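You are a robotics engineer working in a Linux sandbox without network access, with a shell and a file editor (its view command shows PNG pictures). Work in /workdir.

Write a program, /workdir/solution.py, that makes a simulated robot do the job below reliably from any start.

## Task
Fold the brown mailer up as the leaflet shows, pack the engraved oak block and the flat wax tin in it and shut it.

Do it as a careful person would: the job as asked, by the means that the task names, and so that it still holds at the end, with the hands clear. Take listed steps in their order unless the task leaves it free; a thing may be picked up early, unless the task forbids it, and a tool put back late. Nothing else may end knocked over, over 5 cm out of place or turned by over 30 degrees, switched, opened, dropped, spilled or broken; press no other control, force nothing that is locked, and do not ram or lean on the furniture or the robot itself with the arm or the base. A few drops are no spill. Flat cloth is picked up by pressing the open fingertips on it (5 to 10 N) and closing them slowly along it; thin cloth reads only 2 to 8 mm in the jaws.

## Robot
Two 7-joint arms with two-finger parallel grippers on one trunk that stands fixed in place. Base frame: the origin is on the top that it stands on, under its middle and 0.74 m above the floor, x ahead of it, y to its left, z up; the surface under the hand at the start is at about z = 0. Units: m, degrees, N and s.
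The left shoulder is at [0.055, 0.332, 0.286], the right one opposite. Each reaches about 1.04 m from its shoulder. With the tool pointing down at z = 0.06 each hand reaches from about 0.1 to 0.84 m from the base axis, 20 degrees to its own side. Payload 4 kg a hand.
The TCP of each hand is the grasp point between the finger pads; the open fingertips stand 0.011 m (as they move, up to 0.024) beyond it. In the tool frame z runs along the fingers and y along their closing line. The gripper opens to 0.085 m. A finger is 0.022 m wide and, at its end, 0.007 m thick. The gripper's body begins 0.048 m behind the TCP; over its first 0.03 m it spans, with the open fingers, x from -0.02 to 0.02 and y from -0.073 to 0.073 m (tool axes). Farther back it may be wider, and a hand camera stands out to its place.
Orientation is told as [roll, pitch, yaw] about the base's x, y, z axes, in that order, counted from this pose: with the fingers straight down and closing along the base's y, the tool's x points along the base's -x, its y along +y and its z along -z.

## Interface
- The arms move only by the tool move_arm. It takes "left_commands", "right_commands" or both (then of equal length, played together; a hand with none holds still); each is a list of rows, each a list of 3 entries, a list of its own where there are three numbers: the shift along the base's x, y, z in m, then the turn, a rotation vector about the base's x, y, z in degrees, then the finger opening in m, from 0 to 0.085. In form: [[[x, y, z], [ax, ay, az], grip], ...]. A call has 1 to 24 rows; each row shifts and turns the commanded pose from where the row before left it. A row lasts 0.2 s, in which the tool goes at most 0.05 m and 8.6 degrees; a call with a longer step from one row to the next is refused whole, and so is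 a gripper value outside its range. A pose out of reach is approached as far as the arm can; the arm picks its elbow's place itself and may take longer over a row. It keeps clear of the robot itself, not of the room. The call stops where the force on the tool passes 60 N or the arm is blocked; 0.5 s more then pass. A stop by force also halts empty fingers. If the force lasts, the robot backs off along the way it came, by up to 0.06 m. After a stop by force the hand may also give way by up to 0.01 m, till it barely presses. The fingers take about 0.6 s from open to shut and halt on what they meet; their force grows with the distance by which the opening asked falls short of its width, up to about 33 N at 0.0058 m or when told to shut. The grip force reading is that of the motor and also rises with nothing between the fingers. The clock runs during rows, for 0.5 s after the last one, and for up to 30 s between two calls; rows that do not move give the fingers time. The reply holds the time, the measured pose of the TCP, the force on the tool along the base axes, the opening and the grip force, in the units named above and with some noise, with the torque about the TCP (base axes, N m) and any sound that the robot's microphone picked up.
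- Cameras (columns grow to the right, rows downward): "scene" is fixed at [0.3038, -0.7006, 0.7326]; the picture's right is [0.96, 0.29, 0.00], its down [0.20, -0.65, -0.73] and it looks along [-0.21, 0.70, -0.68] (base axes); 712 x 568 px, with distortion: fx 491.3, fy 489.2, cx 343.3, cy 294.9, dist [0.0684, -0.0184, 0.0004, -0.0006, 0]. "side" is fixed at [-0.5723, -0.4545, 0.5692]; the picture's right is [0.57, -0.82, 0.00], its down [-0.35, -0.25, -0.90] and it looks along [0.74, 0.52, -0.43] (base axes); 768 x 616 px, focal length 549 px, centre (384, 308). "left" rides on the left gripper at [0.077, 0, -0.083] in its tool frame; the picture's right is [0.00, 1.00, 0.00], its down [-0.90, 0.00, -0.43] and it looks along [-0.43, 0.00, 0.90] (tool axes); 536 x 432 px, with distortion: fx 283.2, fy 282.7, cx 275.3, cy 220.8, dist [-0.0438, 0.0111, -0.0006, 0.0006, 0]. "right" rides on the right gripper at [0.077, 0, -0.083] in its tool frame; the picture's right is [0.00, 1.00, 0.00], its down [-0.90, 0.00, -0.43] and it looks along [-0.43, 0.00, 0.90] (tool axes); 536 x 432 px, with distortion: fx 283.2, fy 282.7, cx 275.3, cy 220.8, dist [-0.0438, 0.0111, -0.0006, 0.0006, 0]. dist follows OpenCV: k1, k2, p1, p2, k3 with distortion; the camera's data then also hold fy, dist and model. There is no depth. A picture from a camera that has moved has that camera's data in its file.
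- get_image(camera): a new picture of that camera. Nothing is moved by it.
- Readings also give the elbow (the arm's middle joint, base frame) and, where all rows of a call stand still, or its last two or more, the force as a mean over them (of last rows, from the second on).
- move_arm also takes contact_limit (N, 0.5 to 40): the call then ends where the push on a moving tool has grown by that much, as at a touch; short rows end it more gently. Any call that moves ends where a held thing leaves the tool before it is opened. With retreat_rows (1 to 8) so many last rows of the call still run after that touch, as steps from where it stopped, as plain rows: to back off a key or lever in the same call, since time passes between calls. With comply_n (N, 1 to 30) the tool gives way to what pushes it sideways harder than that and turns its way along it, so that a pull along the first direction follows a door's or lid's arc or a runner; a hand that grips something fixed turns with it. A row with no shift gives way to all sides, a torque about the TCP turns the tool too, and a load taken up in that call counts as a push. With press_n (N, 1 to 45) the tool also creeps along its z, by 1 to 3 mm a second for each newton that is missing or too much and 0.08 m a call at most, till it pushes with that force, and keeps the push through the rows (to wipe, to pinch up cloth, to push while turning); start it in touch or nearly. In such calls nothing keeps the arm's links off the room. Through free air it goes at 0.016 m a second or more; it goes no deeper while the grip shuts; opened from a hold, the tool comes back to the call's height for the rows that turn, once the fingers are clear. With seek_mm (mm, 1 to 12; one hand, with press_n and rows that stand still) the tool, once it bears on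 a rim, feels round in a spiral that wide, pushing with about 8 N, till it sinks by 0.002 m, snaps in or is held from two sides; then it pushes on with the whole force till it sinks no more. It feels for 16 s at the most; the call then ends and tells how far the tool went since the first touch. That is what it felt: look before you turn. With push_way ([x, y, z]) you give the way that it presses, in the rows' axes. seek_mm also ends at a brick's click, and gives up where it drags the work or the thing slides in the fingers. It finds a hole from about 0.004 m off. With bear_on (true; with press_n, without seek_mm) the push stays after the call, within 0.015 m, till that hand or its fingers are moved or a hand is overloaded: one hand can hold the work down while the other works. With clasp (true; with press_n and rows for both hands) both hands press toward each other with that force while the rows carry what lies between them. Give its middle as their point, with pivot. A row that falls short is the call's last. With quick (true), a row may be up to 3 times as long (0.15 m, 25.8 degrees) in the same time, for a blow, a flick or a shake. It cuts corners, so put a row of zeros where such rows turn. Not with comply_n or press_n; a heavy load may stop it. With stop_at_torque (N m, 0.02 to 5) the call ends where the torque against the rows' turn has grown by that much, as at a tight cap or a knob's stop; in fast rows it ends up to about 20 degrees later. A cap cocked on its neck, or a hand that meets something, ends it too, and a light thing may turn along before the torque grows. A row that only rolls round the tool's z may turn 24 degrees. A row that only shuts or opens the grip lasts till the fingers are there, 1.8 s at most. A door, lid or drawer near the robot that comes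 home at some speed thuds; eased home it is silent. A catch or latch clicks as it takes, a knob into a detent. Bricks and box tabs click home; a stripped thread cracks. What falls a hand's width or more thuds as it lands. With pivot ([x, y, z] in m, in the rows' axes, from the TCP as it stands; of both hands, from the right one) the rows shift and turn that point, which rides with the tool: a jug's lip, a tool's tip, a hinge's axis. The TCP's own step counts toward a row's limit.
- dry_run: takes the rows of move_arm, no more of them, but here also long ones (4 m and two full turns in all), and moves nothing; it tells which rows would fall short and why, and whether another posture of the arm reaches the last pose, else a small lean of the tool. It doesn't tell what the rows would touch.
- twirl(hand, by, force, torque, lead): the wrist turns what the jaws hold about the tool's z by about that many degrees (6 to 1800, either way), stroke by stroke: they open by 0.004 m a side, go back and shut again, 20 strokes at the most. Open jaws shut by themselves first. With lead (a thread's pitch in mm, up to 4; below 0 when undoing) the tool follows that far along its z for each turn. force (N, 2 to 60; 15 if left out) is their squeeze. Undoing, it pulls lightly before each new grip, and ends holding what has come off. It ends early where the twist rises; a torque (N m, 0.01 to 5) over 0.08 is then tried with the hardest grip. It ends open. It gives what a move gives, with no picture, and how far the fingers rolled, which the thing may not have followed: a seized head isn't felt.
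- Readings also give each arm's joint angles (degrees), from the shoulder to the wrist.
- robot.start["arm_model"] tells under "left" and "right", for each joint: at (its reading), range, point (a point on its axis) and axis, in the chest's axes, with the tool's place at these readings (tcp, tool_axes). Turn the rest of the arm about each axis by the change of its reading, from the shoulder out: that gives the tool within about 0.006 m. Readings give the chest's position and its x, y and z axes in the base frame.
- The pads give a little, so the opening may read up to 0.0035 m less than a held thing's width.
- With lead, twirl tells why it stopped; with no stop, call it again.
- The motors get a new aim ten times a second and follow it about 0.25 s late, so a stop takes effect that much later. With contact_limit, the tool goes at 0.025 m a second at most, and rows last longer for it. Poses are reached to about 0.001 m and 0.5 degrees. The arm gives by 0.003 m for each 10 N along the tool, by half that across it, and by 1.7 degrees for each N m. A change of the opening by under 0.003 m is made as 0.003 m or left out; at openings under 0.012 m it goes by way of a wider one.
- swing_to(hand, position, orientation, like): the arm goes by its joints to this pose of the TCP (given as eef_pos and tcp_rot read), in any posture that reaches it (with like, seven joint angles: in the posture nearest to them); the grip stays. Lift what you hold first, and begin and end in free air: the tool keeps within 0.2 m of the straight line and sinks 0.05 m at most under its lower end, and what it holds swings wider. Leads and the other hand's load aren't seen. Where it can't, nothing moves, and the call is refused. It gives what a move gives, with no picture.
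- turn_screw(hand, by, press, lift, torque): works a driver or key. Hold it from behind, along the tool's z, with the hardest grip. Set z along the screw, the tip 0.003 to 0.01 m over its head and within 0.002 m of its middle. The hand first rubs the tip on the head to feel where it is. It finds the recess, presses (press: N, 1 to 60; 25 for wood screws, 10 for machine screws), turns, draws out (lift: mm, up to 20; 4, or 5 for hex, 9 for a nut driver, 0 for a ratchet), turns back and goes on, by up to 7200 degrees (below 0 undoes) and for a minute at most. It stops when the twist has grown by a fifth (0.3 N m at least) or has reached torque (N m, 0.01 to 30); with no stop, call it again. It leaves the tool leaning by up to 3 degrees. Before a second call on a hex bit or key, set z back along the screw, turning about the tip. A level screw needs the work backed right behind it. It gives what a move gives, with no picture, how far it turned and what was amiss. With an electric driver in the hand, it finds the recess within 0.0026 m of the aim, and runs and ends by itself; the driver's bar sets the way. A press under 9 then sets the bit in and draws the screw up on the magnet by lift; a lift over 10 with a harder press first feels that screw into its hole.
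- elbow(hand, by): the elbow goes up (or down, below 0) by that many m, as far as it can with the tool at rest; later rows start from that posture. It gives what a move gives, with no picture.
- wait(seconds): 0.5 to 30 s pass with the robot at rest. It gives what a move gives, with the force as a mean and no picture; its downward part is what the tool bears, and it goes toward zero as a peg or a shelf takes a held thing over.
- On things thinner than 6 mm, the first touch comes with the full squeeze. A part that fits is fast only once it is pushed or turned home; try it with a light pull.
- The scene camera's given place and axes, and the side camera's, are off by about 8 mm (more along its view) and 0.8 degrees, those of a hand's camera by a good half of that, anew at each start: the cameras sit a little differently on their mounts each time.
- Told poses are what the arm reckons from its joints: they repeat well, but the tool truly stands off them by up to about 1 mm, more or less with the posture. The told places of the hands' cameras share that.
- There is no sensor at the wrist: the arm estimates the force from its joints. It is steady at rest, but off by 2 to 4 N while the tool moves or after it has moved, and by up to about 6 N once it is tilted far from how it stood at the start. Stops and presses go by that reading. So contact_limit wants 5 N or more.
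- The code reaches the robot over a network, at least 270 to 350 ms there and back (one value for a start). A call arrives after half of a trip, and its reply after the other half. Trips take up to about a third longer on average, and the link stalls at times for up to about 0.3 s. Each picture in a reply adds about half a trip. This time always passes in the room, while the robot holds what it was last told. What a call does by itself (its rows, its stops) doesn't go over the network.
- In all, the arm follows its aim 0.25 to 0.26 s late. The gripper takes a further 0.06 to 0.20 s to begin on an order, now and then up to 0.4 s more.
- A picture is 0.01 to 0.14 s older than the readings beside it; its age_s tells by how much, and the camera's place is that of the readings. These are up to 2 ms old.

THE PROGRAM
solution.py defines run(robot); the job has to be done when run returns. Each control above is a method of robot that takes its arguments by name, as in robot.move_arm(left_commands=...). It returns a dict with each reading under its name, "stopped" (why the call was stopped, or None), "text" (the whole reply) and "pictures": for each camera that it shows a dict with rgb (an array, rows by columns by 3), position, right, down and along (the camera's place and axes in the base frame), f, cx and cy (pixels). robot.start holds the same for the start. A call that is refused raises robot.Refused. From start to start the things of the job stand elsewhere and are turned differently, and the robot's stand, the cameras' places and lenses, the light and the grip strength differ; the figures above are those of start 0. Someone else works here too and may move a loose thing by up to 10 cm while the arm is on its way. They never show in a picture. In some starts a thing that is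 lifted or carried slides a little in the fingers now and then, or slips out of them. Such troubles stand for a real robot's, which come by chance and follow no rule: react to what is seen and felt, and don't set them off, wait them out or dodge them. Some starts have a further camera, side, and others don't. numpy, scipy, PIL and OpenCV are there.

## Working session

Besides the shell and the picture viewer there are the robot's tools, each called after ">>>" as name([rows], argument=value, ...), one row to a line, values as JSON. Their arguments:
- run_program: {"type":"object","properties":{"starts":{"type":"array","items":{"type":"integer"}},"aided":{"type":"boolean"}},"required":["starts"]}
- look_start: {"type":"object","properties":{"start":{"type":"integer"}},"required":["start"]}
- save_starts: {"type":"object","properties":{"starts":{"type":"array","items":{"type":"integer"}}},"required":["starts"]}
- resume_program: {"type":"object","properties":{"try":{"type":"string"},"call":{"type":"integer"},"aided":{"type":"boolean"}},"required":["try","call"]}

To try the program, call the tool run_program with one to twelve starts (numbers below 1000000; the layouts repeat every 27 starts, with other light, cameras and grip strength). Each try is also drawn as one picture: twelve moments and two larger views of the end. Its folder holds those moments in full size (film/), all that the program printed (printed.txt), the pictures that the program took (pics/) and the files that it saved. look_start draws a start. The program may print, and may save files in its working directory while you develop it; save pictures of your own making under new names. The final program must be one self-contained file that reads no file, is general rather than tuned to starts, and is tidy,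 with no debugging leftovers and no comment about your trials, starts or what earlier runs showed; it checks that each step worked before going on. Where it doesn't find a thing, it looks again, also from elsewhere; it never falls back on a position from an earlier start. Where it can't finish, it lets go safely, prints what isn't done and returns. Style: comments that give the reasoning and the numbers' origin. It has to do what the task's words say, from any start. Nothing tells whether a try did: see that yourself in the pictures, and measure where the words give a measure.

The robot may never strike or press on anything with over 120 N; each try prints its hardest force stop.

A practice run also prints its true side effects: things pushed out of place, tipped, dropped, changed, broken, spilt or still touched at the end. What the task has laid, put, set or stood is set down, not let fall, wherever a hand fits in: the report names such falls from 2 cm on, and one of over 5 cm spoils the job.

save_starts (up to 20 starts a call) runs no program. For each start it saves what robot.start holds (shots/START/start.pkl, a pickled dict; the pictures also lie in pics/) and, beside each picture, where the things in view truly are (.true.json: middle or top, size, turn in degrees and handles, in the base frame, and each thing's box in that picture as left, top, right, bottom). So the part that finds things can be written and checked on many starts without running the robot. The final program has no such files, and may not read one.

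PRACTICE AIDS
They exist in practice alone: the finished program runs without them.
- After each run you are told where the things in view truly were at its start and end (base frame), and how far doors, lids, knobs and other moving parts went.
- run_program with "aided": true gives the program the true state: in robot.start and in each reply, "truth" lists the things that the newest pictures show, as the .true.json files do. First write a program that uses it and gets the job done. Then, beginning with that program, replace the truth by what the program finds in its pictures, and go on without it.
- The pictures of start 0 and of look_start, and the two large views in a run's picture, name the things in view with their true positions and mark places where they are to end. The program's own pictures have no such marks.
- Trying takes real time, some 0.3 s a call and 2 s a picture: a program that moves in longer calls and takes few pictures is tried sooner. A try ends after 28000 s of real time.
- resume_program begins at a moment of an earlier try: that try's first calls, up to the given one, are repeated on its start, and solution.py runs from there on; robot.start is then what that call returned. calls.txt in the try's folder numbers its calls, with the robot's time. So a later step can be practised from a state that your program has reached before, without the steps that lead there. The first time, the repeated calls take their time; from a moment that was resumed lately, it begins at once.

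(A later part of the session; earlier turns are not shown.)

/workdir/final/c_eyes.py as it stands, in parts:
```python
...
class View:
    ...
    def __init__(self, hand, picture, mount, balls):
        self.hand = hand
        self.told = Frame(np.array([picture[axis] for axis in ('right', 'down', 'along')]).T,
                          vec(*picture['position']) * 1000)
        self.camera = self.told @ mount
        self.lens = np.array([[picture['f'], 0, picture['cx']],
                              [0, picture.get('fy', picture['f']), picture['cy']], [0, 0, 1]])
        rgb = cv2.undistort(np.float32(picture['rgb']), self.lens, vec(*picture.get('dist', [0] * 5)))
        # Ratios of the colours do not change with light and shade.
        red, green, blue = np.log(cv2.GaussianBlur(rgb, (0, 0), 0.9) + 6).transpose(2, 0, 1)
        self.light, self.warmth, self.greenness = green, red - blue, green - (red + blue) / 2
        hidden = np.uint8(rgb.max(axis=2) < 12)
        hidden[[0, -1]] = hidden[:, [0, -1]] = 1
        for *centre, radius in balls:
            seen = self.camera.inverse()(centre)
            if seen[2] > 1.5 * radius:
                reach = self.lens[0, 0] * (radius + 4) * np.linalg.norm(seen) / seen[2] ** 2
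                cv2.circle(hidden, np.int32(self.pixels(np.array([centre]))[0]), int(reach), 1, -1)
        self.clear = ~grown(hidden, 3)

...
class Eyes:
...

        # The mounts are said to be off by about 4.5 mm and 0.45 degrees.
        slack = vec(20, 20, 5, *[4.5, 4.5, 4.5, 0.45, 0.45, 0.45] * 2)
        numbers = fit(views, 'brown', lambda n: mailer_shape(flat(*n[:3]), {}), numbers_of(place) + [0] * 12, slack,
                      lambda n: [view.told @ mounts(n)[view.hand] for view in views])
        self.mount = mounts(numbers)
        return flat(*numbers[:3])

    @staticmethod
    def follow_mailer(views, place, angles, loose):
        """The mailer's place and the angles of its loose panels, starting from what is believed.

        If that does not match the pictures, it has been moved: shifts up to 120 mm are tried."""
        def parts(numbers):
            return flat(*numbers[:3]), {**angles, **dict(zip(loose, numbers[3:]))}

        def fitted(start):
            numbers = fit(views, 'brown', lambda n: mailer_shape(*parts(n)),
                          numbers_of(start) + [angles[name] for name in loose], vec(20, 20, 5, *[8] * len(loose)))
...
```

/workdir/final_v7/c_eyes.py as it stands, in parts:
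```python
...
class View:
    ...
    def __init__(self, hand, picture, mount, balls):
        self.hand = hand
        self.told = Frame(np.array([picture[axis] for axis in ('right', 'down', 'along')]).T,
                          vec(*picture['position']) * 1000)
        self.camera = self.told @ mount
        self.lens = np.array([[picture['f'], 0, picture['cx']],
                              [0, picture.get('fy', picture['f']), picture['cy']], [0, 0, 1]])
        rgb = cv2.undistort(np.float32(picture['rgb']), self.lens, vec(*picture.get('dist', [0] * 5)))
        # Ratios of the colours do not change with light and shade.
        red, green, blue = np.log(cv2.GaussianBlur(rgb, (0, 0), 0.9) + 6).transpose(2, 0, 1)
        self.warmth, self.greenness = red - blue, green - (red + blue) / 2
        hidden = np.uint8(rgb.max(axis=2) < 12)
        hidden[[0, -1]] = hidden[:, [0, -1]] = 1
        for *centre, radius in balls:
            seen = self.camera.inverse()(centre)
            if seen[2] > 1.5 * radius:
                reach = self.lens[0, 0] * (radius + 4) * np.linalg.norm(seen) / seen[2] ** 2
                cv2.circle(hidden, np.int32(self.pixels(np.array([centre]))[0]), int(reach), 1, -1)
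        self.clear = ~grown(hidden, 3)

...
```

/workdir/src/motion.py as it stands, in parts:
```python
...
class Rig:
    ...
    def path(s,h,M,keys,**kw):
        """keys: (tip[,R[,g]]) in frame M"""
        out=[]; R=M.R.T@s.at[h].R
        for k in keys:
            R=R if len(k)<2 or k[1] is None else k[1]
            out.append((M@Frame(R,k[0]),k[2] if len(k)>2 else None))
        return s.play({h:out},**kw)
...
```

```bash
cd /workdir; cat final/d_plan.py; cat final/harness.py; cat ed.py; cat lg.sh
```

```text
# ---------------------------------------------------------------- where the work is done

# Both hands reach the strip before the mast, 0.15 to 0.3 m out. The mailer is brought there and
# shifted from step to step, so that no wrist has to come nearer to its shoulder than it can.
FRONT_STAND = flat(185, 130, 18)   # the front edge is clear of the mast
BACK_STAND = flat(150, 130, 27)    # no part of the hand behind the flat lid is over 0.5 m out
FOLD_STAND = flat(222, -45)
BOX_STAND = flat(222, 20)
TUCK_STAND = flat(212, 55)
WATCH = pose(310, 260, 330, 0, 0, 70)   # an idle left hand looks on from here
LOOKOUTS = (pose(270, 520, 400, 0, 0, 0), pose(300, 150, 400, 0, 0, 0),
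            pose(230, 190, 300, 0, 0, -75), pose(220, 170, 300, 0, 0, 90))
MORE_LOOKOUTS = (pose(330, 330, 400, 0, 0, 110), pose(120, 640, 400, 0, 0, 20), pose(380, 420, 400, 0, 0, -100))


def side_stand(side, x, y):
    """For work on one side, the mailer stands toward the other."""
    return flat(x, -side * y)


def between(start, end, share, turned):
    return flat(*(start.p + share * (end.p - start.p))[:2], start.yaw + share * turned)


def straight_way(start, end):
    return [between(start, end, share, wrap(end.yaw - start.yaw)) for share in np.linspace(0, 1, 9)]


def clear_way(start, end):
    """A way for the mailer on which its raised front wall and its side panels stay before the trunk.

    A half turn goes anticlockwise: the lid then swings out on the right."""
    turned = (end.yaw - start.yaw + 90) % 360 - 90
    wall = flat(-HALF_DEPTH, 0)
    raised = np.vstack([beads((-HALF_DEPTH - lean, -150, z), (-HALF_DEPTH - lean, 150, z), 14)
                        for lean, z in ((3, 15), (13, 55))])
    corners = [(u, v, 0) for u in (-56, 56) for v in (-244, 244)]
    way = [start]
    for share in np.linspace(0, 1, 9 + int(abs(turned) / 6))[1:-1]:
        place = between(start @ wall, end @ wall, share, turned) @ wall.inverse()
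        while gap(np.c_[place(raised[:, :3]), raised[:, 3]], TRUNK) < 8 or place(corners)[:, 0].min() < -5:
            place = place.shifted(3, 0, 0)
        way.append(place)
    return way + [end]


def pinch_at(v, camera, z=5, lean_v=0):
    """Fingers astride the front wall. Deep down they also hold the base flat."""
    return pose(-HALF_DEPTH, v, z, 0, lean_v, camera)


def pinch_reach(hand, grip, way):
    """How many places far this pinch takes the mailer along a way."""
    if not (feasible(hand, way[0] @ grip, 55) and feasible(hand, way[0] @ grip.shifted(-7, 0, 130), 85)):
        return 0
    return len(list(itertools.takewhile(lambda place: feasible(hand, place @ grip, 40), way)))


def plan_pinch(way, z):
    """The hand and the pinch that take the mailer farthest along a way, and how many places far."""
    options = [(hand, pinch_at(v, camera, z)) for v in (25, -25, 0, 50, -50, 75, -75)
               for hand in ('right', 'left') for camera in (90, -90)]
    return max(((*option, pinch_reach(*option, way)) for option in options), key=lambda plan: plan[2])


def behind(name, angles, point, R):
    """The fingertips against the outside of a folded panel, at a point of the flat blank."""
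    panel = folded(angles)[name]
    sides = np.clip(-4 * panel.R[:, 2] @ R[:, :2], -1, 1)
    return Frame(R, panel((*point, 0)) + R[:, :2] @ (sides * PAD))


def front_strokes(v, camera, lean):
    """No finger gets under flat card. So its side bears on the cut edge, 7 mm too near the crease,
    and takes the edge up by friction. That leaves the edge off the table, and a second stroke can
    go deep enough that the tip cannot ride up onto the edge as the wall comes upright."""
    def edge(angle, bite, under):
        return pose(bite - HALF_DEPTH - PAD[0] - WALL * cosd(angle) - 1.5 * sind(angle), v,
                    1.5 + WALL * sind(angle) - under, 0, 0, camera)

    first = [edge(angle, 7 + angle / 30, 2.7 + angle / 20) for angle in range(0, 36, 5)]
    second = [edge(25, -8, 5), edge(10, -9, 12)]
    second += [edge(angle, np.interp(angle, (25, 65), (6, 0)), 12 + angle / 30) for angle in range(10, 91, 5)]
    push = [behind('front', {'front': angle}, (-HALF_DEPTH - 52, v), aim(lean * (angle - 90) / 43, 0, camera))
            for angle in range(98, 134, 7)]
    return first, second, push


def plan_front(box):
    """(holder, its pose, lifter, its strokes) for the front wall where the blank lies, or None.

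    Both work on one line across the crease; off it, the push would turn the blank."""
    plans = []
    for lifter, v in itertools.product(SIDE, (25, -25, 55, -55)):
        holder, arcs, presses = OTHER[lifter], [], []
        for camera, lean in itertools.product((180, 0), (0, -15, -30)):
            first, second, push = strokes = front_strokes(v, camera, lean)
            outmost = [box @ key for key in (first[0].shifted(-16, 0, 0), second[-1], push[-1])]
            if all(feasible(lifter, key) for key in outmost) and feasible(lifter, outmost[0].shifted(0, 0, 130), 85):
                arcs.append((abs(lean) / 2, strokes, np.vstack([arm_balls(lifter, key) for key in outmost])))
        for u, lean_u, lean_v, camera in itertools.product((5, 25, 45), (0, 14, 28), (0, 12, -12), (90, -90, 0)):
            press = pose(u, v, CARD, lean_u, lean_v, camera)
            if arcs and feasible(holder, box @ press) and feasible(holder, box @ press.shifted(0, 0, 130), 85):
                presses.append((lean_u / 2 + abs(lean_v) + u / 5, press, arm_balls(holder, box @ press)))
        for (effort, strokes, swept), (more, press, balls) in itertools.product(arcs, presses):
            if (apart := gap(swept, balls)) > 15:
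                plans.append((effort + more + abs(v) / 10 - min(apart, 40), (holder, press, lifter, strokes)))
    return min(plans, key=lambda plan: plan[0])[1] if plans else None


# ---------------------------------------------------------------- the block and the tin

ITEM_WIDTH = {'block': BLOCK[1], 'tin': TIN[0]}
ITEM_RADIUS = {'block': np.hypot(*BLOCK[:2]) / 2, 'tin': TIN[0] / 2}
ITEM_HOVER = 110.
# In the box: where each goes, and the bearings that the camera may have. The open knuckles span
# 126 mm and the box is 117 deep, so the fingers close across the box or on a diagonal.
BERTHS = {'block': ((0, -27), (180,)), 'tin': ((-3, 38), (135, -135))}


def grasps(name, place, leans):
    """Poses that take an item by its sides. They lean about the closing line, so the pads lie flat."""
    cameras = (place.yaw, place.yaw + 180) if name == 'block' else sorted(range(0, 360, 15), key=lambda a: a % 90)
    return [flat(*place.p[:2], camera) @ pose(0, 0, 3 + PAD[0] * abs(sind(lean)) / 2, lean, 0, 0)
            for lean in leans for camera in cameras]


def fence(table):
    """Points where the table that was seen ends ahead. What stands there, like the leaflet, is
    taken to lean back by half its height; the hands never go further out than 505 mm."""
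    first = int((240 - PLAN_CORNER[0]) / CELL)
    ends = 240 + CELL * np.argmin(ndimage.binary_closing(table, iterations=5)[first:], axis=0)
    return np.array([(min(505, max(280, x) + z / 2), PLAN_CORNER[1] + CELL * column, z, 10)
                     for column, x in list(enumerate(ends))[::7] for z in range(10, 400, 45)])


def item_way(hand, grasp, goal, box, turned, pace, limit):
    """Carries low, in an arc round the shoulder that is cut off at x = limit.

    The hand turns `pace` times as fast as it goes. A standing box is entered over a side wall."""
    stops = [grasp.p[:2], goal]
    if box is not None:
        stops.insert(1, box((-20, np.copysign(210, box.inverse()(grasp.p)[1]), 0))[:2])
    centre = SHOULDER[:2] * (1, SIDE[hand])
    for share in np.linspace(0, 1, 21):
        heading, radius = (np.interp(share, np.linspace(0, 1, len(stops)), [measure(stop - centre) for stop in stops])
                           for measure in (bearing, np.linalg.norm))
        outmost = max(limit, grasp.p[0] - 600 * share, goal[0] - 600 * (1 - share)) - centre[0]
        point = centre + min(radius, outmost / max(cosd(heading), 0.01)) * vec(cosd(heading), sind(heading))
        lift = 32 if box is None else np.interp(np.linalg.norm(point - box.p[:2]), (190, 230), (88, 32))
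        yield eased(hand, Frame(turn([0, 0, min(1, share * pace) * turned]) @ grasp.R, (*point, grasp.p[2] + lift)))


def plan_transfer(name, place, goals, leans, obstacles, box, skip):
    """(hand, grasp, keys, last pose) for the first goal (point, camera bearings) that a hand can serve.

    The `skip` best grasps come last, so that one that has failed is not tried again and again."""
    opening, radius = ITEM_WIDTH[name] + 7, ITEM_RADIUS[name]

    def reachable(hand, tip, opening):
        return all(feasible(hand, at, opening, obstacles[hand]) for at in (tip, tip.backed(ITEM_HOVER)))

    def checked(hand, way):
        keys = []
        for key in way:
            if not feasible(hand, key, opening, obstacles[hand]):
                return None
            if keys and (abs(posture(hand, key) - posture(hand, keys[-1])).max() > 90
                         or gap(np.array([[*key.p, radius]]), TRUNK) < -60 / len(keys) ** 2):
                return None
            keys.append(key)
        return keys

    picks = [(hand, grasp) for hand in SIDE for grasp in itertools.islice(
        (grasp for grasp in grasps(name, place, leans) if reachable(hand, grasp, 85)), 4)]
    picks.sort(key=lambda pick: round(pick[1].R[2, 2], 2))
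    for (point, cameras), (hand, grasp) in itertools.product(goals, picks[skip:] + picks[:skip]):
        for turned in sorted((wrap(camera - grasp.yaw) for camera in cameras), key=abs):
            end = Frame(turn([0, 0, turned]) @ grasp.R, (*point, grasp.p[2]))
            if not reachable(hand, end, opening):
                continue
            for style in itertools.product((turned, turned - np.copysign(360, turned)), (1, 2), (280, 240, 200)):
                if keys := checked(hand, item_way(hand, grasp, point, box, *style)):
                    return hand, grasp, keys, end
    return None


# ---------------------------------------------------------------- the folds, for the left side

BACK_LINE = 25.   # v of both hands at the flat lid: it keeps the holder off the mast


def lid_edge(angle, radius, under):
    """The side of the fingers on the tuck's cut edge, which is 248 from the back crease when flat."""
    return pose(HALF_DEPTH + radius * cosd(angle) + PAD[0], BACK_LINE, 1.5 + radius * sind(angle) - under)


# Up and over with the lid's far end. The way stays under that end even if only the lid's own hinge gives.
LID_SWEEP = [pose(u, BACK_LINE, z, lean) for u, z, lean in (
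    (335, 5, 0), (317, 5, 0), (316, 23, 0), (305, 62, 0), (286, 96, 0), (259, 122, 0), (228, 140, 0), (193, 150, 5),
    (152, 152, 12), (112, 148, 18), (72, 140, 22))]


def back_stand(back):
    """Where the mailer stands at this angle of the back wall: the hand at the lid keeps its distance."""
    return between(BACK_STAND, FOLD_STAND, np.interp(back, (30, 100), (0, 1)), FOLD_STAND.yaw - BACK_STAND.yaw)


# Round the front ear's crease, to 145 degrees.
FRONT_EAR = [pose(u, v, 32, 0, lean, 30) for u, v, lean in (
    (-102, 140, 0), (-76, 144, 0), (-54, 145, 0), (-30, 131, 0), (-17, 113, 6), (-15, 93, 9), (-26, 71, 12))]
# The back ear stands under the lid's wing. The hand reaches in low from the side and hooks it round,
# while the holder shifts the mailer (x, y) so that the hand stays in one place.
BACK_EAR = [((x, y), pose(*key)) for x, y, *key in (
    (195, 50, 60, 210, 100, 14, 20, 70), (168, 38, 120, 200, 60, 3, 36, 100), (168, 38, 120, 185, 18, 0, 40, 100),
    (168, 38, 122, 130, 14, 0, 41, 100), (188, 47, 98, 135, 17, 0, 40, 100), (208, 55, 77, 142, 20, 3, 39, 105),
    (226, 63, 52, 143, 24, 7, 34, 115), (232, 66, 32, 132, 28, 8, 28, 125), (232, 66, 20, 113, 31, 5, 22, 132),
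    (232, 66, 19, 93, 32, 2, 16, 132), (232, 66, 29, 69, 32, -2, 12, 128))]
# The path of the side panel's free end as its three creases fold together, with the opening: shut
# fingers lift it upright, then the inner finger rolls it over while the outer one backs the wall.
SIDE_WALL = [(pose(*key), opening) for *key, opening in (
    (-9.5, 222.4, 30.3, 20, 31, 65, 0), (-9.2, 200.3, 61.9, 19, 29, 45, 0), (0, 173.3, 85.2, 16, 27, 25, 0),
    (0, 142.8, 103.8, 13, 25, 8, 0), (0, 107.5, 112.3, 10, 25, 0, 0), (0, 81.3, 104.3, 6, 25, 0, 20),
    (0, 78.5, 79.4, 6, 25, 0, 50), (0, 79, 53.6, 6, 25, 0, 66), (0, 80.6, 36.2, 4, 22, 0, 57),
    (0, 85.7, 28.7, 2, 17, 0, 45), (0, 86, 10, 0, 4, 0, 42))]
# A panel that has sprung open again stands like a roof. Open fingers take it in and join that path.
SPRUNG_WALL = [(pose(*key, 33, 0), 85) for key in ((-20, 118, 130, 18), (-20, 118, 50, 18), (-15, 66, 52, 6))]
# What the three creases keep of each stage of the roll; the last is the seated wall.
ROLL_STAGES = ((0, 0, 0), (20, 5, 5), (49, 5, 5), (49, 25, 10), (49, 45, 35), (49, 40, 68), (90, 82, 98))


def tray(**angles):
    """The panels' frames once the walls stand."""
    return folded({'back': 90, **{name.replace('_', ' '): angle for name, angle in angles.items()}})


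def wing_grip(lid, wing, back=90, camera=-1, radius=84):
    """The wing between the pads, `radius` up the lid. The hand comes down along the lid, leaning 10
    degrees out, with its camera on the inner (-1) or outer side (1)."""
    panel = tray(back=back, lid=lid, left_wing=wing)['left wing']
    return panel @ Frame(axes((-cosd(10), -sind(10), 0), (0, camera, 0)), (LID_HINGE + radius, 128, CARD / 2))


def crank_grip(back, slope):
    """The grip that cranks the back wall: near the lid's hinge, or the load would pry the fingers open."""
    return wing_grip(slope - back, 0, back, camera=1, radius=56)


def tuck_grip(lid, tuck):
    return tray(lid=lid, tuck=tuck)['tuck'] @ Frame(axes((-1, 0, 0), (0, -1, 0)), (TUCK_HINGE + 28, 30, CARD / 2))


def corner_hold(lid, wing, lean_u, lean_v, radius, opening=48):
    """Open fingers astride the corner of lid and wing, one pad's edge on each, `radius` up the lid."""
    R, panels = aim(lean_u, lean_v, 45), tray(lid=lid, left_wing=wing)
    rows, sums = [], []
    for panel in (panels['lid'], panels['left wing']):
        normal = -panel.R[:, 2]
        finger = R[:, 1] * np.sign(normal @ R[:, 1]) * opening / 2
        rows.append(normal)
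        sums.append(normal @ (panel((200, 92, 0)) - finger + shortfall(opening) * R[:, 2])
                    + PAD[0] * abs(normal @ R[:, 0]))
    rows.append(panels['lid'].R[:, 0])
    sums.append(rows[2] @ (panels['lid']((LID_HINGE + radius, 0, 0)) - finger))
    return Frame(R, np.linalg.solve(rows, sums)), opening


def nose_hold(lid, tuck, down_tuck, up_lid, over_lid=0):
    """Open fingers astride the tuck's crease: one pad on the lid, the other on the tuck."""
    panels = tray(lid=lid, tuck=tuck)
    on_lid, on_tuck = panels['lid']((LID_HINGE + up_lid, 0, -over_lid)), panels['tuck']((TUCK_HINGE + down_tuck, 0, 0))
    opening, across = np.linalg.norm(on_lid - on_tuck), unit(on_lid - on_tuck)
    R = axes((across[2], 0, -across[0]), (0, 1, 0))
    return Frame(R, (on_lid + on_tuck) / 2).backed(-shortfall(opening)), opening


import pickle, base64, zlib, time, traceback
class Counted:
    def __init__(s,robot): s.r=robot; s.n=0; s.start=robot.start; s.Refused=robot.Refused; s.truth=Truth(robot); s.t=robot.start['t']
    def __getattr__(s,k):
        def f(**kw):
            s.n+=1; r=getattr(s.r,k)(**kw); s.t=r.get('t',s.t)
            if r.get('truth') and k=='get_image': s.truth.take(r['truth'])
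            if r.get('stopped') or 'heard' in r.get('text','') or 'out of reach' in r.get('text',''):
                LOG(f'   call {s.n} {k}:',str(r.get('stopped'))[:110],[l for l in r['text'].split('\n') if l.startswith('heard')])
            if k in('move_arm','wait'):
                F={h:vec(*r[h+'_force']) for h in SIDE}
                if max(np.linalg.norm(x) for x in F.values())>32: LOG(f'   call {s.n} force',F)
            return r
        return f
def LOG(*a):
    with open('log.txt','a') as f: print(*a,file=f)
def fa(A,keys=None): return ' '.join(f"{''.join(w[0] for w in k.split()) if ' ' in k else k}={A[k]:.0f}" for k in (keys or A) if k in A and (keys or abs(A[k])>4))
KEEP=('box','angles','loose','items','table','holder','grip')
def dump(job):
    fr=lambda x:('F',x.R.tolist(),x.p.tolist()) if isinstance(x,Frame) else {k:fr(v) for k,v in x.items()} if isinstance(x,dict) else x
    return fr({'job':{k:getattr(job,k) for k in KEEP+tuple(k for k in vars(job) if k not in KEEP+('arms','eyes') and not callable(getattr(job,k)))},'mount':job.eyes.mount,'table':job.eyes.table,'at':job.arms.at,'opening':job.arms.opening})
def undump(job,d):
    fr=lambda x:Frame(np.array(x[1]),x[2]) if isinstance(x,tuple) and len(x)==3 and isinstance(x[0],str) else {k:fr(v) for k,v in x.items()} if isinstance(x,dict) else x
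    d=fr(d); vars(job).update(d['job']); job.eyes.mount=d['mount']; job.eyes.table=d['table']; job.arms.at=d['at']; job.arms.opening=d['opening']
def run(robot):
    rb=Counted(robot); job=Job(rb); T=rb.truth; first=0; cnt=[0]
    for (t,k),blob in sorted(RESUME.items(),key=lambda x:abs(x[0][0]-robot.start['t']))[:1]:
        if abs(t-robot.start['t'])<5: undump(job,pickle.loads(zlib.decompress(base64.b64decode(blob)))); first=k
    view=job.eyes.view
    def view2(hand):
        v=view(hand); v.n=rb.n
        with open(f'view_{rb.n:03d}.pkl','wb') as f: pickle.dump(dict(hand=hand,balls=np.vstack([TRUNK]+[job.arms.balls(h) for h in SIDE]),state=dump(job)|{'job':{k:x for k,x in dump(job)['job'].items() if k!='table'}},pic={k:x for k,x in rb.last.items() if k!='rgb'},jpg=cv2.imencode('.png',np.uint8(rb.last['rgb']))[1],truth=(T.M and numbers_of(T.M),dict(T.ang),{k:x for k,x in T.things.items() if k.startswith(('engr','flat'))})),f)
        return v
    gi=rb.get_image
    def get_image(**kw): r=gi(**kw); rb.last=r['pictures'][kw['camera']]; return r
    rb.get_image=get_image; job.eyes.view=view2
    last={}
    def report(tag):
        s=f' {tag} c{rb.n} t{rb.t:.0f} {fm(job.box)} {fa(job.angles,job.loose) if job.loose else ""}'
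        if T.M: e=T.M.inverse()@job.box; s+=f' | err{fm(e)} true {fa(T.ang,[k for k in T.ang if abs(T.ang[k]-last.get(k,0))>2.5] or [0])}'; last.update({k:x for k,x in T.ang.items() if abs(x-last.get(k,0))>2.5})
        LOG(s)
    look=job.look
    def look2(*a,**k):
        t=time.process_time()
        try: return look(*a,**k)
        finally: report(f'look {"".join(h[0] for h in a)} {time.process_time()-t:.0f}s '+' '.join('['+fa(job.angles,list(o[0]))+'|'+fa(T.ang,list(o[0]))+']' for o in k.get('choices',())))
    job.look=look2; fi=job.eyes.find_item
    def fi2(name,v,m):
        r=fi(name,v,m); x=T.things.get({'block':'engraved oak block','tin':'flat wax tin'}[name])
        LOG('  item',name,f'c{rb.n}',r and fm(r),x and f"| true {vec(*x['centre'])*1000} {x['yaw']}"); return r
    job.eyes.find_item=fi2
    for nm in('draw_blank','pinch','park','carry','lift_lid'):
        def w(*a,f=getattr(job,nm),nm=nm):
            LOG(f' >{nm} c{rb.n}',*([a[0],a[1].p,round(a[1].yaw)] if nm=='pinch' else [fm(a[-1])] if nm=='carry' else a)); return f(*a)
        setattr(job,nm,w)
    fe=job.feel_edge
    def fe2(h,b):
        w=job.work; F0=job.arms.force(h); B=job.box; out=[]
        def w2(*a,**k): r=w(*a,**k); out.append(np.round(B.R.T@(job.arms.force(h)-F0))[::2].tolist()); return r
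        job.work=w2
        try: fe(h,b)
        finally: job.work=w; LOG('  feel',out,'holder',B.R.T@job.arms.force(OTHER[h]),T.M and fm(T.M.inverse()@job.box))
    job.feel_edge=fe2
    global print
    bo=job.back_off
    def back_off():
        LOG('!! trouble at call',rb.n,traceback.format_exc(limit=0).strip() if False else ''); cnt[0]+=1
        if cnt[0]>MAXTROUBLE: raise SystemExit
        bo()
    job.back_off=back_off
    try:
      for k,(what,step) in enumerate(job.steps()):
        if k<first: continue
        LOG(f'== {k} {what} call {rb.n} t {rb.t}')
        pickle.dump((rb.t,dump(job)),open(f'state_{k}.pkl','wb'))
        if k>=first+NSTEPS or k>LAST: break
        if not job.attempt(what,step): LOG('GAVE UP'); break
        if k==0: report('found')
      else: print('DONE')
    except SystemExit: pass
    except Exception: LOG(traceback.format_exc()); print(traceback.format_exc()[-600:])
    LOG('end call',rb.n,'t',rb.t)
def sub(p,pairs):
    p='/workdir/final/'+p+'.py'; s=open(p).read()
    for a,b in pairs:
        if isinstance(a,tuple):
            i=s.index(a[0]); j=s.index(a[1],i); s=s[:i]+b+s[j:]
        else:
            assert s.count(a)==1,(s.count(a),a); s=s.replace(a,b)
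    open(p,'w').write(s)
#!/bin/bash
# lg.sh RUN : short digest
for d in /workdir/runs/$1_*; do echo "## $(basename $d) $(tail -1 $d/log.txt)"; grep -v "^ *$" $d/printed.txt | cut -c1-200 | head -8; awk '/^==/{h=$0} /!!|GAVE|Traceback/{print h " :: " $0} /force \{/{ if (match($0,/[45][0-9]\.[0-9 ]\]/)) print h " :: " $0}' $d/log.txt | cut -c1-190 | head -8; done
```

```bash
cd /workdir; cp -r final final_v8_inside; python3 - <<'E'
import sys; sys.path.insert(0,'/workdir')
p='/workdir/final/c_eyes.py'; s=open(p).read()
i=s.index("\n    @staticmethod\n    def find_inside")
s=s[:i]+"\n"
s=s.replace("self.light, self.warmth, self.greenness = green, red - blue, green - (red + blue) / 2","self.warmth, self.greenness = red - blue, green - (red + blue) / 2")
open(p,'w').write(s.rstrip('\n')+'\n')
E
diff final/c_eyes.py final_v7/c_eyes.py; python3 build.py final; wc solution.py; python3 -m pyflakes solution.py 2>&1 | head; awk 'length>120' solution.py | wc -l; grep -n "^$" solution.py | awk -F: 'NR>2 && $1==p+1 && p==q+1 {print "3 blank at",$1} {q=p;p=$1}'; cp -r final final_v9
```

```text
6,7c6,8
<     def __init__(self, outline, top, bottom=0):
<         low, high = (np.c_[np.array(outline, float), np.full(len(outline), z)] for z in (bottom, top))
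---
>     def __init__(self, outline, height):
>         low = np.c_[np.array(outline, float), np.zeros(len(outline))]
>         high = low + (0, 0, height)
17d17
< # Of the tin only the green lid counts: its body is as grey as the table.
20c20
<               'tin': Slab([TIN[0] / 2 * vec(cosd(a), sind(a)) for a in range(0, 360, 15)], TIN[2], bottom=14)}
---
>               'tin': Slab([TIN[0] / 2 * vec(cosd(a), sind(a)) for a in range(0, 360, 15)], TIN[2])}
169,170c169
<     # Nothing on the robot is green, so what is green lies in front of it.
<     clear = [(view.clear | view.masks['green']) & ~grown(view.silhouette(without), 3) for view in views]
---
>     clear = [view.clear & ~grown(view.silhouette(without), 3) for view in views]
268,271c267,269
<         plan = shares(views, height=15, without=mailer if name == 'block' else ())
<         place, score = search(plan[colour] - plan['bare'], plan['bare'] - 2 * plan[colour],
<                               lambda at: item_shape(name, at), yaws)
<         if score < 1.15:   # 1 for its colour and 1 for bare table all round; bare table alone makes 0
---
>         plan = shares(views, height=14, without=mailer if name == 'block' else ())
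>         place, score = search(plan[colour], plan['bare'] - plan[colour], lambda at: item_shape(name, at), yaws)
>         if score < (1.1 if name == 'block' else 0.7):   # 1 for its colour, and 1 more for bare table all round
273a272,273
> 
> 
 1738 10619 86475 solution.py
python3.13: No module named pyflakes
5
3 blank at 173
3 blank at 174
3 blank at 396
3 blank at 397
3 blank at 949
3 blank at 950
```

>>> run_program(starts=[108,112,116,120,124,128,132,109,113,117,121,125], aided=false)

```text
start 108: the program ran to its end; ended at 1256 s after 455 calls; force stops 0; side effects: none; picture: runs/093_start108/film.png
truly, at the start (base frame, m): brown mailer middle [0.201, 0.155, 0.002], turned -99.0 degrees; engraved oak block middle [0.17, 0.595, 0.01], turned 96.0 degrees; brown mailer inside top [0.205, 0.154, 0.003], turned -99.0 degrees; flat wax tin middle [0.037, -0.109, 0.01], turned -10.0 degrees; brown mailer lid middle [0.388, 0.126, 0.002], turned to -0.0 degrees (shut 90.0, open 0.0); brown mailer right lid wing middle [0.37, 0.01, 0.002], turned to 0.0 degrees (shut 90.0, open 0.0); brown mailer back wall middle [0.295, 0.14, 0.002], turned to -0.0 degrees (shut 90.0, open 0.0); brown mailer right back ear middle [0.274, 0.014, 0.002], turned to 0.0 degrees (shut 90.0, open 0.0); brown mailer tuck flap middle [0.476, 0.112, 0.002], turned to -0.0 degrees (shut 90.0, open 0.0); brown mailer left lid wing middle [0.406, 0.241, 0.002], turned to 0.0 degrees (shut 90.0, open 0.0); brown mailer right outer wall middle [0.18, 0.019, 0.002], turned to 0.0 degrees (shut 90.0, open 0.0); brown mailer left back ear middle [0.314, 0.266, 0.002], turned to 0.0 degrees (shut 90.0, open 0.0); brown mailer right wall top middle [0.175, -0.017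, 0.002], turned to 0.0 degrees (shut 90.0, open 0.0); brown mailer right inner wall middle [0.169, -0.053, 0.002], turned to 0.0 degrees (shut 90.0, open 0.0); mailer leaflet middle [0.431, -0.262, 0.133], turned -95.0 degrees; brown mailer left outer wall middle [0.222, 0.29, 0.002], turned to 0.0 degrees (shut 90.0, open 0.0)
truly, at the end (base frame, m): brown mailer middle [0.209, 0.02, 0.002], turned -89.0 degrees; engraved oak block middle [0.217, -0.009, 0.013], turned -179.0 degrees; brown mailer inside top [0.213, 0.02, 0.003], turned -89.0 degrees; flat wax tin middle [0.205, 0.057, 0.013], turned 124.0 degrees; mailer leaflet middle [0.431, -0.262, 0.133], turned -95.0 degrees; brown mailer left wall top middle [0.207, 0.12, 0.069], turned to 89.8 degrees (shut 90.0, open 0.0); brown mailer right wall top middle [0.211, -0.08, 0.069], turned to 88.5 degrees (shut 90.0, open 0.0); brown mailer left back ear middle [0.24, 0.121, 0.033], turned to 89.6 degrees (shut 90.0, open 0.0); brown mailer left lid wing middle [0.207, 0.112, 0.043], turned to 89.1 degrees (shut 90.0, open 0.0); brown mailer left outer wall middle [0.207, 0.124, 0.035], turned to 89.6 degrees (shut 90.0, open 0.0); brown mailer left inner wall middle [0.207, 0.116, 0.036], turned to 89.6 degrees (shut 90.0, open 0.0); brown mailer right back ear middle [0.244, -0.079, 0.033], turned to 89.6 degrees (shut 90.0, open 0.0); brown mailer left front ear middle [0.172, 0.119, 0.034], turned to 89.5 degrees (shut 90.0, open 0.0); brown mailer right lid wing middle [0.21, -0.072, 0.043], turned to 89.1 degrees (shut 90.0, open 0.0); brown mailer right outer wall middle [0.211, -0.083, 0.035], turned to 89.6 degrees (shut 90.0, open 0.0); brown mailer right inner wall middle [0.211, -0.076, 0.036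], turned to 90.8 degrees (shut 90.0, open 0.0)
truly, parts that move: brown mailer lid turns from 90 (shut) to 0 (open) degrees: -0 at the start, -87.5 to 104.7 on the way, 89.3 at the end; brown mailer right lid wing turns from 90 (shut) to 0 (open) degrees: 0 at the start, -0.2 to 105.7 on the way, 89.1 at the end; brown mailer back wall turns from 90 (shut) to 0 (open) degrees: -0 at the start, -0.7 to 161.9 on the way, 91 at the end; brown mailer right back ear turns from 90 (shut) to 0 (open) degrees: 0 at the start, -77.4 to 145.2 on the way, 89.6 at the end; brown mailer tuck flap turns from 90 (shut) to 0 (open) degrees: -0 at the start, -0 to 113.2 on the way, 90.3 at the end; brown mailer left lid wing turns from 90 (shut) to 0 (open) degrees: 0 at the start, -1.3 to 103.6 on the way, 89.1 at the end; brown mailer right outer wall turns from 90 (shut) to 0 (open) degrees: 0 at the start, -1.1 to 90.4 on the way, 89.6 at the end; brown mailer left back ear turns from 90 (shut) to 0 (open) degrees: 0 at the start, -77.4 to 147.8 on the way, 89.6 at the end
The mailer is folded, packed and shut.

start 112: the program ran to its end; ended at 1281 s after 474 calls; force stops 0; side effects: none; picture: runs/093_start112/film.png
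truly, at the start (base frame, m): brown mailer middle [0.21, 0.18, 0.002], turned 66.0 degrees; engraved oak block middle [0.07, -0.149, 0.01], turned -175.0 degrees; brown mailer inside top [0.207, 0.182, 0.003], turned 66.0 degrees; flat wax tin middle [0.14, 0.617, 0.01], turned 138.0 degrees; mailer leaflet middle [-0.107, 0.618, 0.133], turned 82.0 degrees; brown mailer left front ear middle [0.245, 0.026, 0.002], turned to -0.0 degrees (shut 90.0, open 0.0); brown mailer front wall middle [0.297, 0.142, 0.002], turned to 0.0 degrees (shut 90.0, open 0.0); brown mailer left outer wall middle [0.156, 0.054, 0.002], turned to 0.0 degrees (shut 90.0, open 0.0); brown mailer left wall top middle [0.141, 0.021, 0.002], turned to 0.0 degrees (shut 90.0, open 0.0); brown mailer right front ear middle [0.347, 0.26, 0.002], turned to -0.0 degrees (shut 90.0, open 0.0); brown mailer left inner wall middle [0.126, -0.013, 0.002], turned to 0.0 degrees (shut 90.0, open 0.0); brown mailer right outer wall middle [0.265, 0.306, 0.002], turned to 0.0 degrees (shut 90.0, open 0.0); brown mailer left back ear middle [0.074, 0.101, 0.002], turned to 0.0 degrees (shut 90.0, open 0.0); brown mailer back wall middle [0.123, 0.218, 0.002], turned to -0.0 degrees (shut 90.0, open 0.0); brown mailer right lid wing middle [0.084, 0.363, 0.002], turned to 0.0 degrees (shut 90.0, open 0.0); brown mailer right wall top middle [0.28, 0.339, 0.002], turned to 0.0 degrees (shut 90.0, open 0.0)
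truly, at the end (base frame, m): brown mailer middle [0.214, 0.018, 0.002], turned -90.0 degrees; engraved oak block middle [0.221, -0.01, 0.013], turned 0.0 degrees; brown mailer inside top [0.218, 0.018, 0.003], turned -90.0 degrees; flat wax tin middle [0.208, 0.054, 0.013], turned -87.0 degrees; brown mailer left wall top middle [0.215, 0.118, 0.069], turned to 89.9 degrees (shut 90.0, open 0.0); brown mailer right wall top middle [0.214, -0.082, 0.069], turned to 86.1 degrees (shut 90.0, open 0.0); brown mailer left back ear middle [0.248, 0.118, 0.033], turned to 89.6 degrees (shut 90.0, open 0.0); brown mailer left lid wing middle [0.214, 0.11, 0.043], turned to 89.1 degrees (shut 90.0, open 0.0); brown mailer left outer wall middle [0.215, 0.121, 0.035], turned to 89.6 degrees (shut 90.0, open 0.0); brown mailer left inner wall middle [0.215, 0.114, 0.036], turned to 89.5 degrees (shut 90.0, open 0.0); brown mailer right back ear middle [0.248, -0.082, 0.033], turned to 89.6 degrees (shut 90.0, open 0.0); brown mailer left front ear middle [0.18, 0.118, 0.034], turned to 89.5 degrees (shut 90.0, open 0.0); brown mailer right lid wing middle [0.214, -0.074, 0.043], turned to 89.1 degrees (shut 90.0, open 0.0); brown mailer right outer wall middle [0.214, -0.086, 0.035], turned to 89.6 degrees (shut 90.0, open 0.0); brown mailer right inner wall middle [0.214, -0.078, 0.036], turned to 93.3 degrees (shut 90.0, open 0.0); brown mailer lid middle [0.215, 0.018, 0.068], turned to 89.4 degrees (shut 90.0, open 0.0)
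truly, parts that move: brown mailer left front ear turns from 90 (shut) to 0 (open) degrees: -0 at the start, -0 to 143.5 on the way, 89.5 at the end; brown mailer front wall turns from 90 (shut) to 0 (open) degrees: 0 at the start, 0 to 128.2 on the way, 89.4 at the end; brown mailer left outer wall turns from 90 (shut) to 0 (open) degrees: 0 at the start, 0 to 90.4 on the way, 89.6 at the end; brown mailer left wall top turns from 90 (shut) to 0 (open) degrees: 0 at the start, 0 to 98.3 on the way, 89.9 at the end; brown mailer right front ear turns from 90 (shut) to 0 (open) degrees: -0 at the start, -0 to 144.4 on the way, 89.5 at the end; brown mailer left inner wall turns from 90 (shut) to 0 (open) degrees: 0 at the start, 0 to 109.1 on the way, 89.5 at the end; brown mailer right outer wall turns from 90 (shut) to 0 (open) degrees: 0 at the start, -1.2 to 90.4 on the way, 89.6 at the end; brown mailer left back ear turns from 90 (shut) to 0 (open) degrees: 0 at the start, -77.2 to 145.2 on the way, 89.6 at the end
The mailer is folded, packed and shut.

start 116: the program ran to its end; ended at 1404 s after 503 calls; force stops 0; side effects: none; picture: runs/093_start116/film.png
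truly, at the start (base frame, m): brown mailer middle [0.201, 0.117, 0.002], turned -117.0 degrees; engraved oak block middle [0.173, 0.425, 0.01], turned -132.0 degrees; brown mailer inside top [0.204, 0.115, 0.003], turned -117.0 degrees; flat wax tin middle [0.242, -0.147, 0.01], turned -178.0 degrees; brown mailer lid middle [0.368, 0.03, 0.002], turned to -0.0 degrees (shut 90.0, open 0.0); brown mailer tuck flap middle [0.448, -0.011, 0.002], turned to -0.0 degrees (shut 90.0, open 0.0); brown mailer back wall middle [0.285, 0.073, 0.002], turned to -0.0 degrees (shut 90.0, open 0.0); brown mailer right lid wing middle [0.315, -0.074, 0.002], turned to 0.0 degrees (shut 90.0, open 0.0); brown mailer left lid wing middle [0.422, 0.134, 0.002], turned to 0.0 degrees (shut 90.0, open 0.0); brown mailer right back ear middle [0.226, -0.04, 0.002], turned to 0.0 degrees (shut 90.0, open 0.0); brown mailer left back ear middle [0.342, 0.187, 0.002], turned to 0.0 degrees (shut 90.0, open 0.0); brown mailer right outer wall middle [0.138, -0.005, 0.002], turned to 0.0 degrees (shut 90.0, open 0.0); brown mailer left outer wall middle [0.263, 0.239, 0.002], turned to 0.0 degrees (shut 90.0, open 0.0); brown mailer right wall top middle [0.121, -0.038, 0.002], turned to 0.0 degrees (shut 90.0, open 0.0); brown mailer left wall top middle [0.28, 0.271, 0.002], turned to 0.0 degrees (shut 90.0, open 0.0); mailer leaflet middle [0.441, -0.326, 0.133], turned -96.0 degrees
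truly, at the end (base frame, m): brown mailer middle [0.21, 0.021, 0.002], turned -89.0 degrees; engraved oak block middle [0.219, -0.008, 0.013], turned 1.0 degrees; brown mailer inside top [0.214, 0.021, 0.003], turned -89.0 degrees; mailer leaflet middle [0.441, -0.326, 0.133], turned -96.0 degrees; brown mailer left wall top middle [0.209, 0.121, 0.069], turned to 89.5 degrees (shut 90.0, open 0.0); brown mailer right wall top middle [0.211, -0.079, 0.069], turned to 87.1 degrees (shut 90.0, open 0.0); brown mailer left back ear middle [0.243, 0.121, 0.033], turned to 89.6 degrees (shut 90.0, open 0.0); brown mailer left lid wing middle [0.209, 0.113, 0.043], turned to 89.1 degrees (shut 90.0, open 0.0); brown mailer left outer wall middle [0.209, 0.124, 0.035], turned to 89.6 degrees (shut 90.0, open 0.0); brown mailer left inner wall middle [0.209, 0.117, 0.036], turned to 89.9 degrees (shut 90.0, open 0.0); brown mailer right back ear middle [0.244, -0.079, 0.033], turned to 89.6 degrees (shut 90.0, open 0.0); brown mailer left front ear middle [0.175, 0.121, 0.034], turned to 89.5 degrees (shut 90.0, open 0.0); brown mailer right lid wing middle [0.211, -0.072, 0.043], turned to 89.1 degrees (shut 90.0, open 0.0); brown mailer right outer wall middle [0.211, -0.083, 0.035], turned to 89.6 degrees (shut 90.0, open 0.0); brown mailer right inner wall middle [0.211, -0.076, 0.036], turned to 92.3 degrees (shut 90.0, open 0.0); brown mailer lid middle [0.21, 0.021, 0.068], turned to 89.3 degrees (shut 90.0, open 0.0)
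truly, parts that move: brown mailer lid turns from 90 (shut) to 0 (open) degrees: -0 at the start, -88.1 to 106.8 on the way, 89.3 at the end; brown mailer tuck flap turns from 90 (shut) to 0 (open) degrees: -0 at the start, -0.6 to 115.4 on the way, 90.4 at the end; brown mailer back wall turns from 90 (shut) to 0 (open) degrees: -0 at the start, -0.7 to 161.8 on the way, 91 at the end; brown mailer right lid wing turns from 90 (shut) to 0 (open) degrees: 0 at the start, 0 to 106.4 on the way, 89.1 at the end; brown mailer left lid wing turns from 90 (shut) to 0 (open) degrees: 0 at the start, -1.4 to 103.2 on the way, 89.1 at the end; brown mailer right back ear turns from 90 (shut) to 0 (open) degrees: 0 at the start, -77.1 to 142.9 on the way, 89.6 at the end; brown mailer left back ear turns from 90 (shut) to 0 (open) degrees: 0 at the start, -77.1 to 146 on the way, 89.6 at the end; brown mailer right outer wall turns from 90 (shut) to 0 (open) degrees: 0 at the start, -0.6 to 90.4 on the way, 89.6 at the end
Trying to move the block and the tin out of the way: the block is not in the fingers.
The mailer is folded, packed and shut.

start 120: the program ran to its end; ended at 1291 s after 473 calls; force stops 0; side effects: none; picture: runs/093_start120/film.png
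truly, at the start (base frame, m): brown mailer middle [0.194, 0.127, 0.002], turned -113.0 degrees; engraved oak block middle [0.276, 0.426, 0.01], turned 70.0 degrees; brown mailer inside top [0.198, 0.125, 0.003], turned -113.0 degrees; flat wax tin middle [0.243, -0.129, 0.01], turned -27.0 degrees; brown mailer lid middle [0.368, 0.053, 0.002], turned to -0.0 degrees (shut 90.0, open 0.0); brown mailer back wall middle [0.282, 0.089, 0.002], turned to -0.0 degrees (shut 90.0, open 0.0); brown mailer tuck flap middle [0.45, 0.017, 0.002], turned to -0.0 degrees (shut 90.0, open 0.0); brown mailer left lid wing middle [0.414, 0.16, 0.002], turned to 0.0 degrees (shut 90.0, open 0.0); brown mailer right lid wing middle [0.322, -0.055, 0.002], turned to 0.0 degrees (shut 90.0, open 0.0); brown mailer left back ear middle [0.331, 0.207, 0.002], turned to 0.0 degrees (shut 90.0, open 0.0); brown mailer right back ear middle [0.23, -0.027, 0.002], turned to 0.0 degrees (shut 90.0, open 0.0); brown mailer left outer wall middle [0.248, 0.253, 0.002], turned to 0.0 degrees (shut 90.0, open 0.0); brown mailer right outer wall middle [0.141, 0.001, 0.002], turned to 0.0 degrees (shut 90.0, open 0.0); brown mailer left wall top middle [0.263, 0.287, 0.002], turned to 0.0 degrees (shut 90.0, open 0.0); brown mailer right wall top middle [0.126, -0.033, 0.002], turned to 0.0 degrees (shut 90.0, open 0.0); brown mailer left inner wall middle [0.277, 0.32, 0.002], turned to 0.0 degrees (shut 90.0, open 0.0)
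truly, at the end (base frame, m): brown mailer middle [0.207, 0.019, 0.002], turned -90.0 degrees; engraved oak block middle [0.215, -0.008, 0.013], turned -180.0 degrees; brown mailer inside top [0.211, 0.02, 0.003], turned -90.0 degrees; flat wax tin middle [0.201, 0.057, 0.013], turned -162.0 degrees; mailer leaflet middle [0.441, -0.326, 0.133], turned -96.0 degrees; brown mailer left wall top middle [0.206, 0.12, 0.068], turned to 91.1 degrees (shut 90.0, open 0.0); brown mailer right wall top middle [0.207, -0.081, 0.069], turned to 87.8 degrees (shut 90.0, open 0.0); brown mailer left back ear middle [0.239, 0.12, 0.033], turned to 89.6 degrees (shut 90.0, open 0.0); brown mailer left lid wing middle [0.206, 0.112, 0.043], turned to 89.1 degrees (shut 90.0, open 0.0); brown mailer left outer wall middle [0.206, 0.123, 0.035], turned to 89.6 degrees (shut 90.0, open 0.0); brown mailer left inner wall middle [0.206, 0.116, 0.035], turned to 88.3 degrees (shut 90.0, open 0.0); brown mailer right back ear middle [0.24, -0.08, 0.033], turned to 89.6 degrees (shut 90.0, open 0.0); brown mailer left front ear middle [0.172, 0.119, 0.034], turned to 89.5 degrees (shut 90.0, open 0.0); brown mailer right lid wing middle [0.207, -0.073, 0.043], turned to 89.1 degrees (shut 90.0, open 0.0); brown mailer right outer wall middle [0.207, -0.084, 0.035], turned to 89.6 degrees (shut 90.0, open 0.0); brown mailer right inner wall middle [0.207, -0.077, 0.036], turned to 91.6 degrees (shut 90.0, open 0.0)
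truly, parts that move: brown mailer lid turns from 90 (shut) to 0 (open) degrees: -0 at the start, -87.8 to 106.8 on the way, 89.7 at the end; brown mailer back wall turns from 90 (shut) to 0 (open) degrees: -0 at the start, -0.6 to 161.8 on the way, 91 at the end; brown mailer tuck flap turns from 90 (shut) to 0 (open) degrees: -0 at the start, -0.6 to 109.7 on the way, 89.9 at the end; brown mailer left lid wing turns from 90 (shut) to 0 (open) degrees: 0 at the start, -2.4 to 103.7 on the way, 89.1 at the end; brown mailer right lid wing turns from 90 (shut) to 0 (open) degrees: 0 at the start, 0 to 105.7 on the way, 89.1 at the end; brown mailer left back ear turns from 90 (shut) to 0 (open) degrees: 0 at the start, -77 to 145.5 on the way, 89.6 at the end; brown mailer right back ear turns from 90 (shut) to 0 (open) degrees: 0 at the start, -77 to 144 on the way, 89.6 at the end; brown mailer left outer wall turns from 90 (shut) to 0 (open) degrees: 0 at the start, 0 to 90.4 on the way, 89.6 at the end
The mailer is folded, packed and shut.

start 124: the program ran to its end; ended at 1209 s after 441 calls; force stops 0; side effects: none; picture: runs/093_start124/film.png
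truly, at the start (base frame, m): brown mailer middle [0.153, 0.132, 0.002], turned -76.0 degrees; engraved oak block middle [0.171, 0.568, 0.01], turned -43.0 degrees; brown mailer inside top [0.157, 0.133, 0.003], turned -76.0 degrees; flat wax tin middle [0.023, -0.103, 0.01], turned 105.0 degrees; brown mailer right lid wing middle [0.365, 0.065, 0.002], turned to 0.0 degrees (shut 90.0, open 0.0); brown mailer right back ear middle [0.275, 0.031, 0.002], turned to 0.0 degrees (shut 90.0, open 0.0); brown mailer lid middle [0.336, 0.178, 0.002], turned to -0.0 degrees (shut 90.0, open 0.0); brown mailer right wall top middle [0.196, -0.036, 0.002], turned to 0.0 degrees (shut 90.0, open 0.0); brown mailer right inner wall middle [0.204, -0.072, 0.002], turned to 0.0 degrees (shut 90.0, open 0.0); brown mailer right outer wall middle [0.187, -0.001, 0.002], turned to 0.0 degrees (shut 90.0, open 0.0); brown mailer back wall middle [0.246, 0.155, 0.002], turned to -0.0 degrees (shut 90.0, open 0.0); brown mailer tuck flap middle [0.423, 0.2, 0.002], turned to -0.0 degrees (shut 90.0, open 0.0); mailer leaflet middle [0.433, -0.311, 0.133], turned -96.0 degrees; brown mailer right front ear middle [0.093, -0.014, 0.002], turned to -0.0 degrees (shut 90.0, open 0.0); brown mailer left lid wing middle [0.308, 0.292, 0.002], turned to 0.0 degrees (shut 90.0, open 0.0); brown mailer left back ear middle [0.213, 0.279, 0.002], turned to 0.0 degrees (shut 90.0, open 0.0)
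truly, at the end (base frame, m): brown mailer middle [0.211, 0.021, 0.002], turned -89.0 degrees; engraved oak block middle [0.219, -0.011, 0.013], turned 0.0 degrees; flat wax tin middle [0.208, 0.053, 0.013], turned -31.0 degrees; mailer leaflet middle [0.433, -0.311, 0.133], turned -96.0 degrees; brown mailer left wall top middle [0.21, 0.121, 0.069], turned to 89.8 degrees (shut 90.0, open 0.0); brown mailer right wall top middle [0.212, -0.08, 0.069], turned to 86.3 degrees (shut 90.0, open 0.0); brown mailer left back ear middle [0.243, 0.121, 0.033], turned to 89.6 degrees (shut 90.0, open 0.0); brown mailer left lid wing middle [0.21, 0.113, 0.043], turned to 89.1 degrees (shut 90.0, open 0.0); brown mailer left outer wall middle [0.21, 0.124, 0.035], turned to 89.6 degrees (shut 90.0, open 0.0); brown mailer left inner wall middle [0.21, 0.117, 0.036], turned to 89.6 degrees (shut 90.0, open 0.0); brown mailer left front ear middle [0.175, 0.12, 0.034], turned to 89.5 degrees (shut 90.0, open 0.0); brown mailer right lid wing middle [0.211, -0.072, 0.043], turned to 89.1 degrees (shut 90.0, open 0.0); brown mailer right outer wall middle [0.212, -0.083, 0.035], turned to 89.6 degrees (shut 90.0, open 0.0); brown mailer right inner wall middle [0.212, -0.076, 0.036], turned to 93.1 degrees (shut 90.0, open 0.0); brown mailer lid middle [0.211, 0.021, 0.068], turned to 89.3 degrees (shut 90.0, open 0.0); brown mailer right front ear middle [0.177, -0.08, 0.034], turned to 89.5 degrees (shut 90.0, open 0.0)
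truly, parts that move: brown mailer right lid wing turns from 90 (shut) to 0 (open) degrees: 0 at the start, 0 to 107.2 on the way, 89.1 at the end; brown mailer right back ear turns from 90 (shut) to 0 (open) degrees: 0 at the start, -77.9 to 141.6 on the way, 89.5 at the end; brown mailer lid turns from 90 (shut) to 0 (open) degrees: -0 at the start, -86.9 to 106.7 on the way, 89.3 at the end; brown mailer right wall top turns from 90 (shut) to 0 (open) degrees: 0 at the start, 0 to 88.1 on the way, 86.3 at the end; brown mailer right inner wall turns from 90 (shut) to 0 (open) degrees: 0 at the start, 0 to 111.1 on the way, 93.1 at the end; brown mailer right outer wall turns from 90 (shut) to 0 (open) degrees: 0 at the start, -0.9 to 90.4 on the way, 89.6 at the end; brown mailer back wall turns from 90 (shut) to 0 (open) degrees: -0 at the start, -0.7 to 161.9 on the way, 91.1 at the end; brown mailer tuck flap turns from 90 (shut) to 0 (open) degrees: -0 at the start, -0.7 to 107.4 on the way, 90.3 at the end
The mailer is folded, packed and shut.

start 128: the program ran to its end; ended at 1356 s after 475 calls; force stops 0; side effects: none; picture: runs/093_start128/film.png
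truly, at the start (base frame, m): brown mailer middle [0.11, 0.161, 0.002], turned -91.0 degrees; engraved oak block middle [0.249, 0.489, 0.01], turned -36.0 degrees; brown mailer inside top [0.114, 0.161, 0.003], turned -91.0 degrees; flat wax tin middle [0.119, -0.151, 0.01], turned -69.0 degrees; brown mailer right lid wing middle [0.297, 0.041, 0.002], turned to 0.0 degrees (shut 90.0, open 0.0); brown mailer tuck flap middle [0.388, 0.156, 0.002], turned to -0.0 degrees (shut 90.0, open 0.0); brown mailer lid middle [0.299, 0.158, 0.002], turned to -0.0 degrees (shut 90.0, open 0.0); brown mailer right back ear middle [0.201, 0.032, 0.002], turned to 0.0 degrees (shut 90.0, open 0.0); mailer leaflet middle [0.405, -0.27, 0.133], turned -97.0 degrees; brown mailer back wall middle [0.205, 0.159, 0.002], turned to -0.0 degrees (shut 90.0, open 0.0); brown mailer left lid wing middle [0.301, 0.275, 0.002], turned to 0.0 degrees (shut 90.0, open 0.0); brown mailer right outer wall middle [0.107, 0.024, 0.002], turned to 0.0 degrees (shut 90.0, open 0.0); brown mailer right wall top middle [0.107, -0.013, 0.002], turned to 0.0 degrees (shut 90.0, open 0.0); brown mailer right inner wall middle [0.106, -0.049, 0.002], turned to 0.0 degrees (shut 90.0, open 0.0); brown mailer left back ear middle [0.206, 0.287, 0.002], turned to 0.0 degrees (shut 90.0, open 0.0); brown mailer left inner wall middle [0.114, 0.371, 0.002], turned to 0.0 degrees (shut 90.0, open 0.0)
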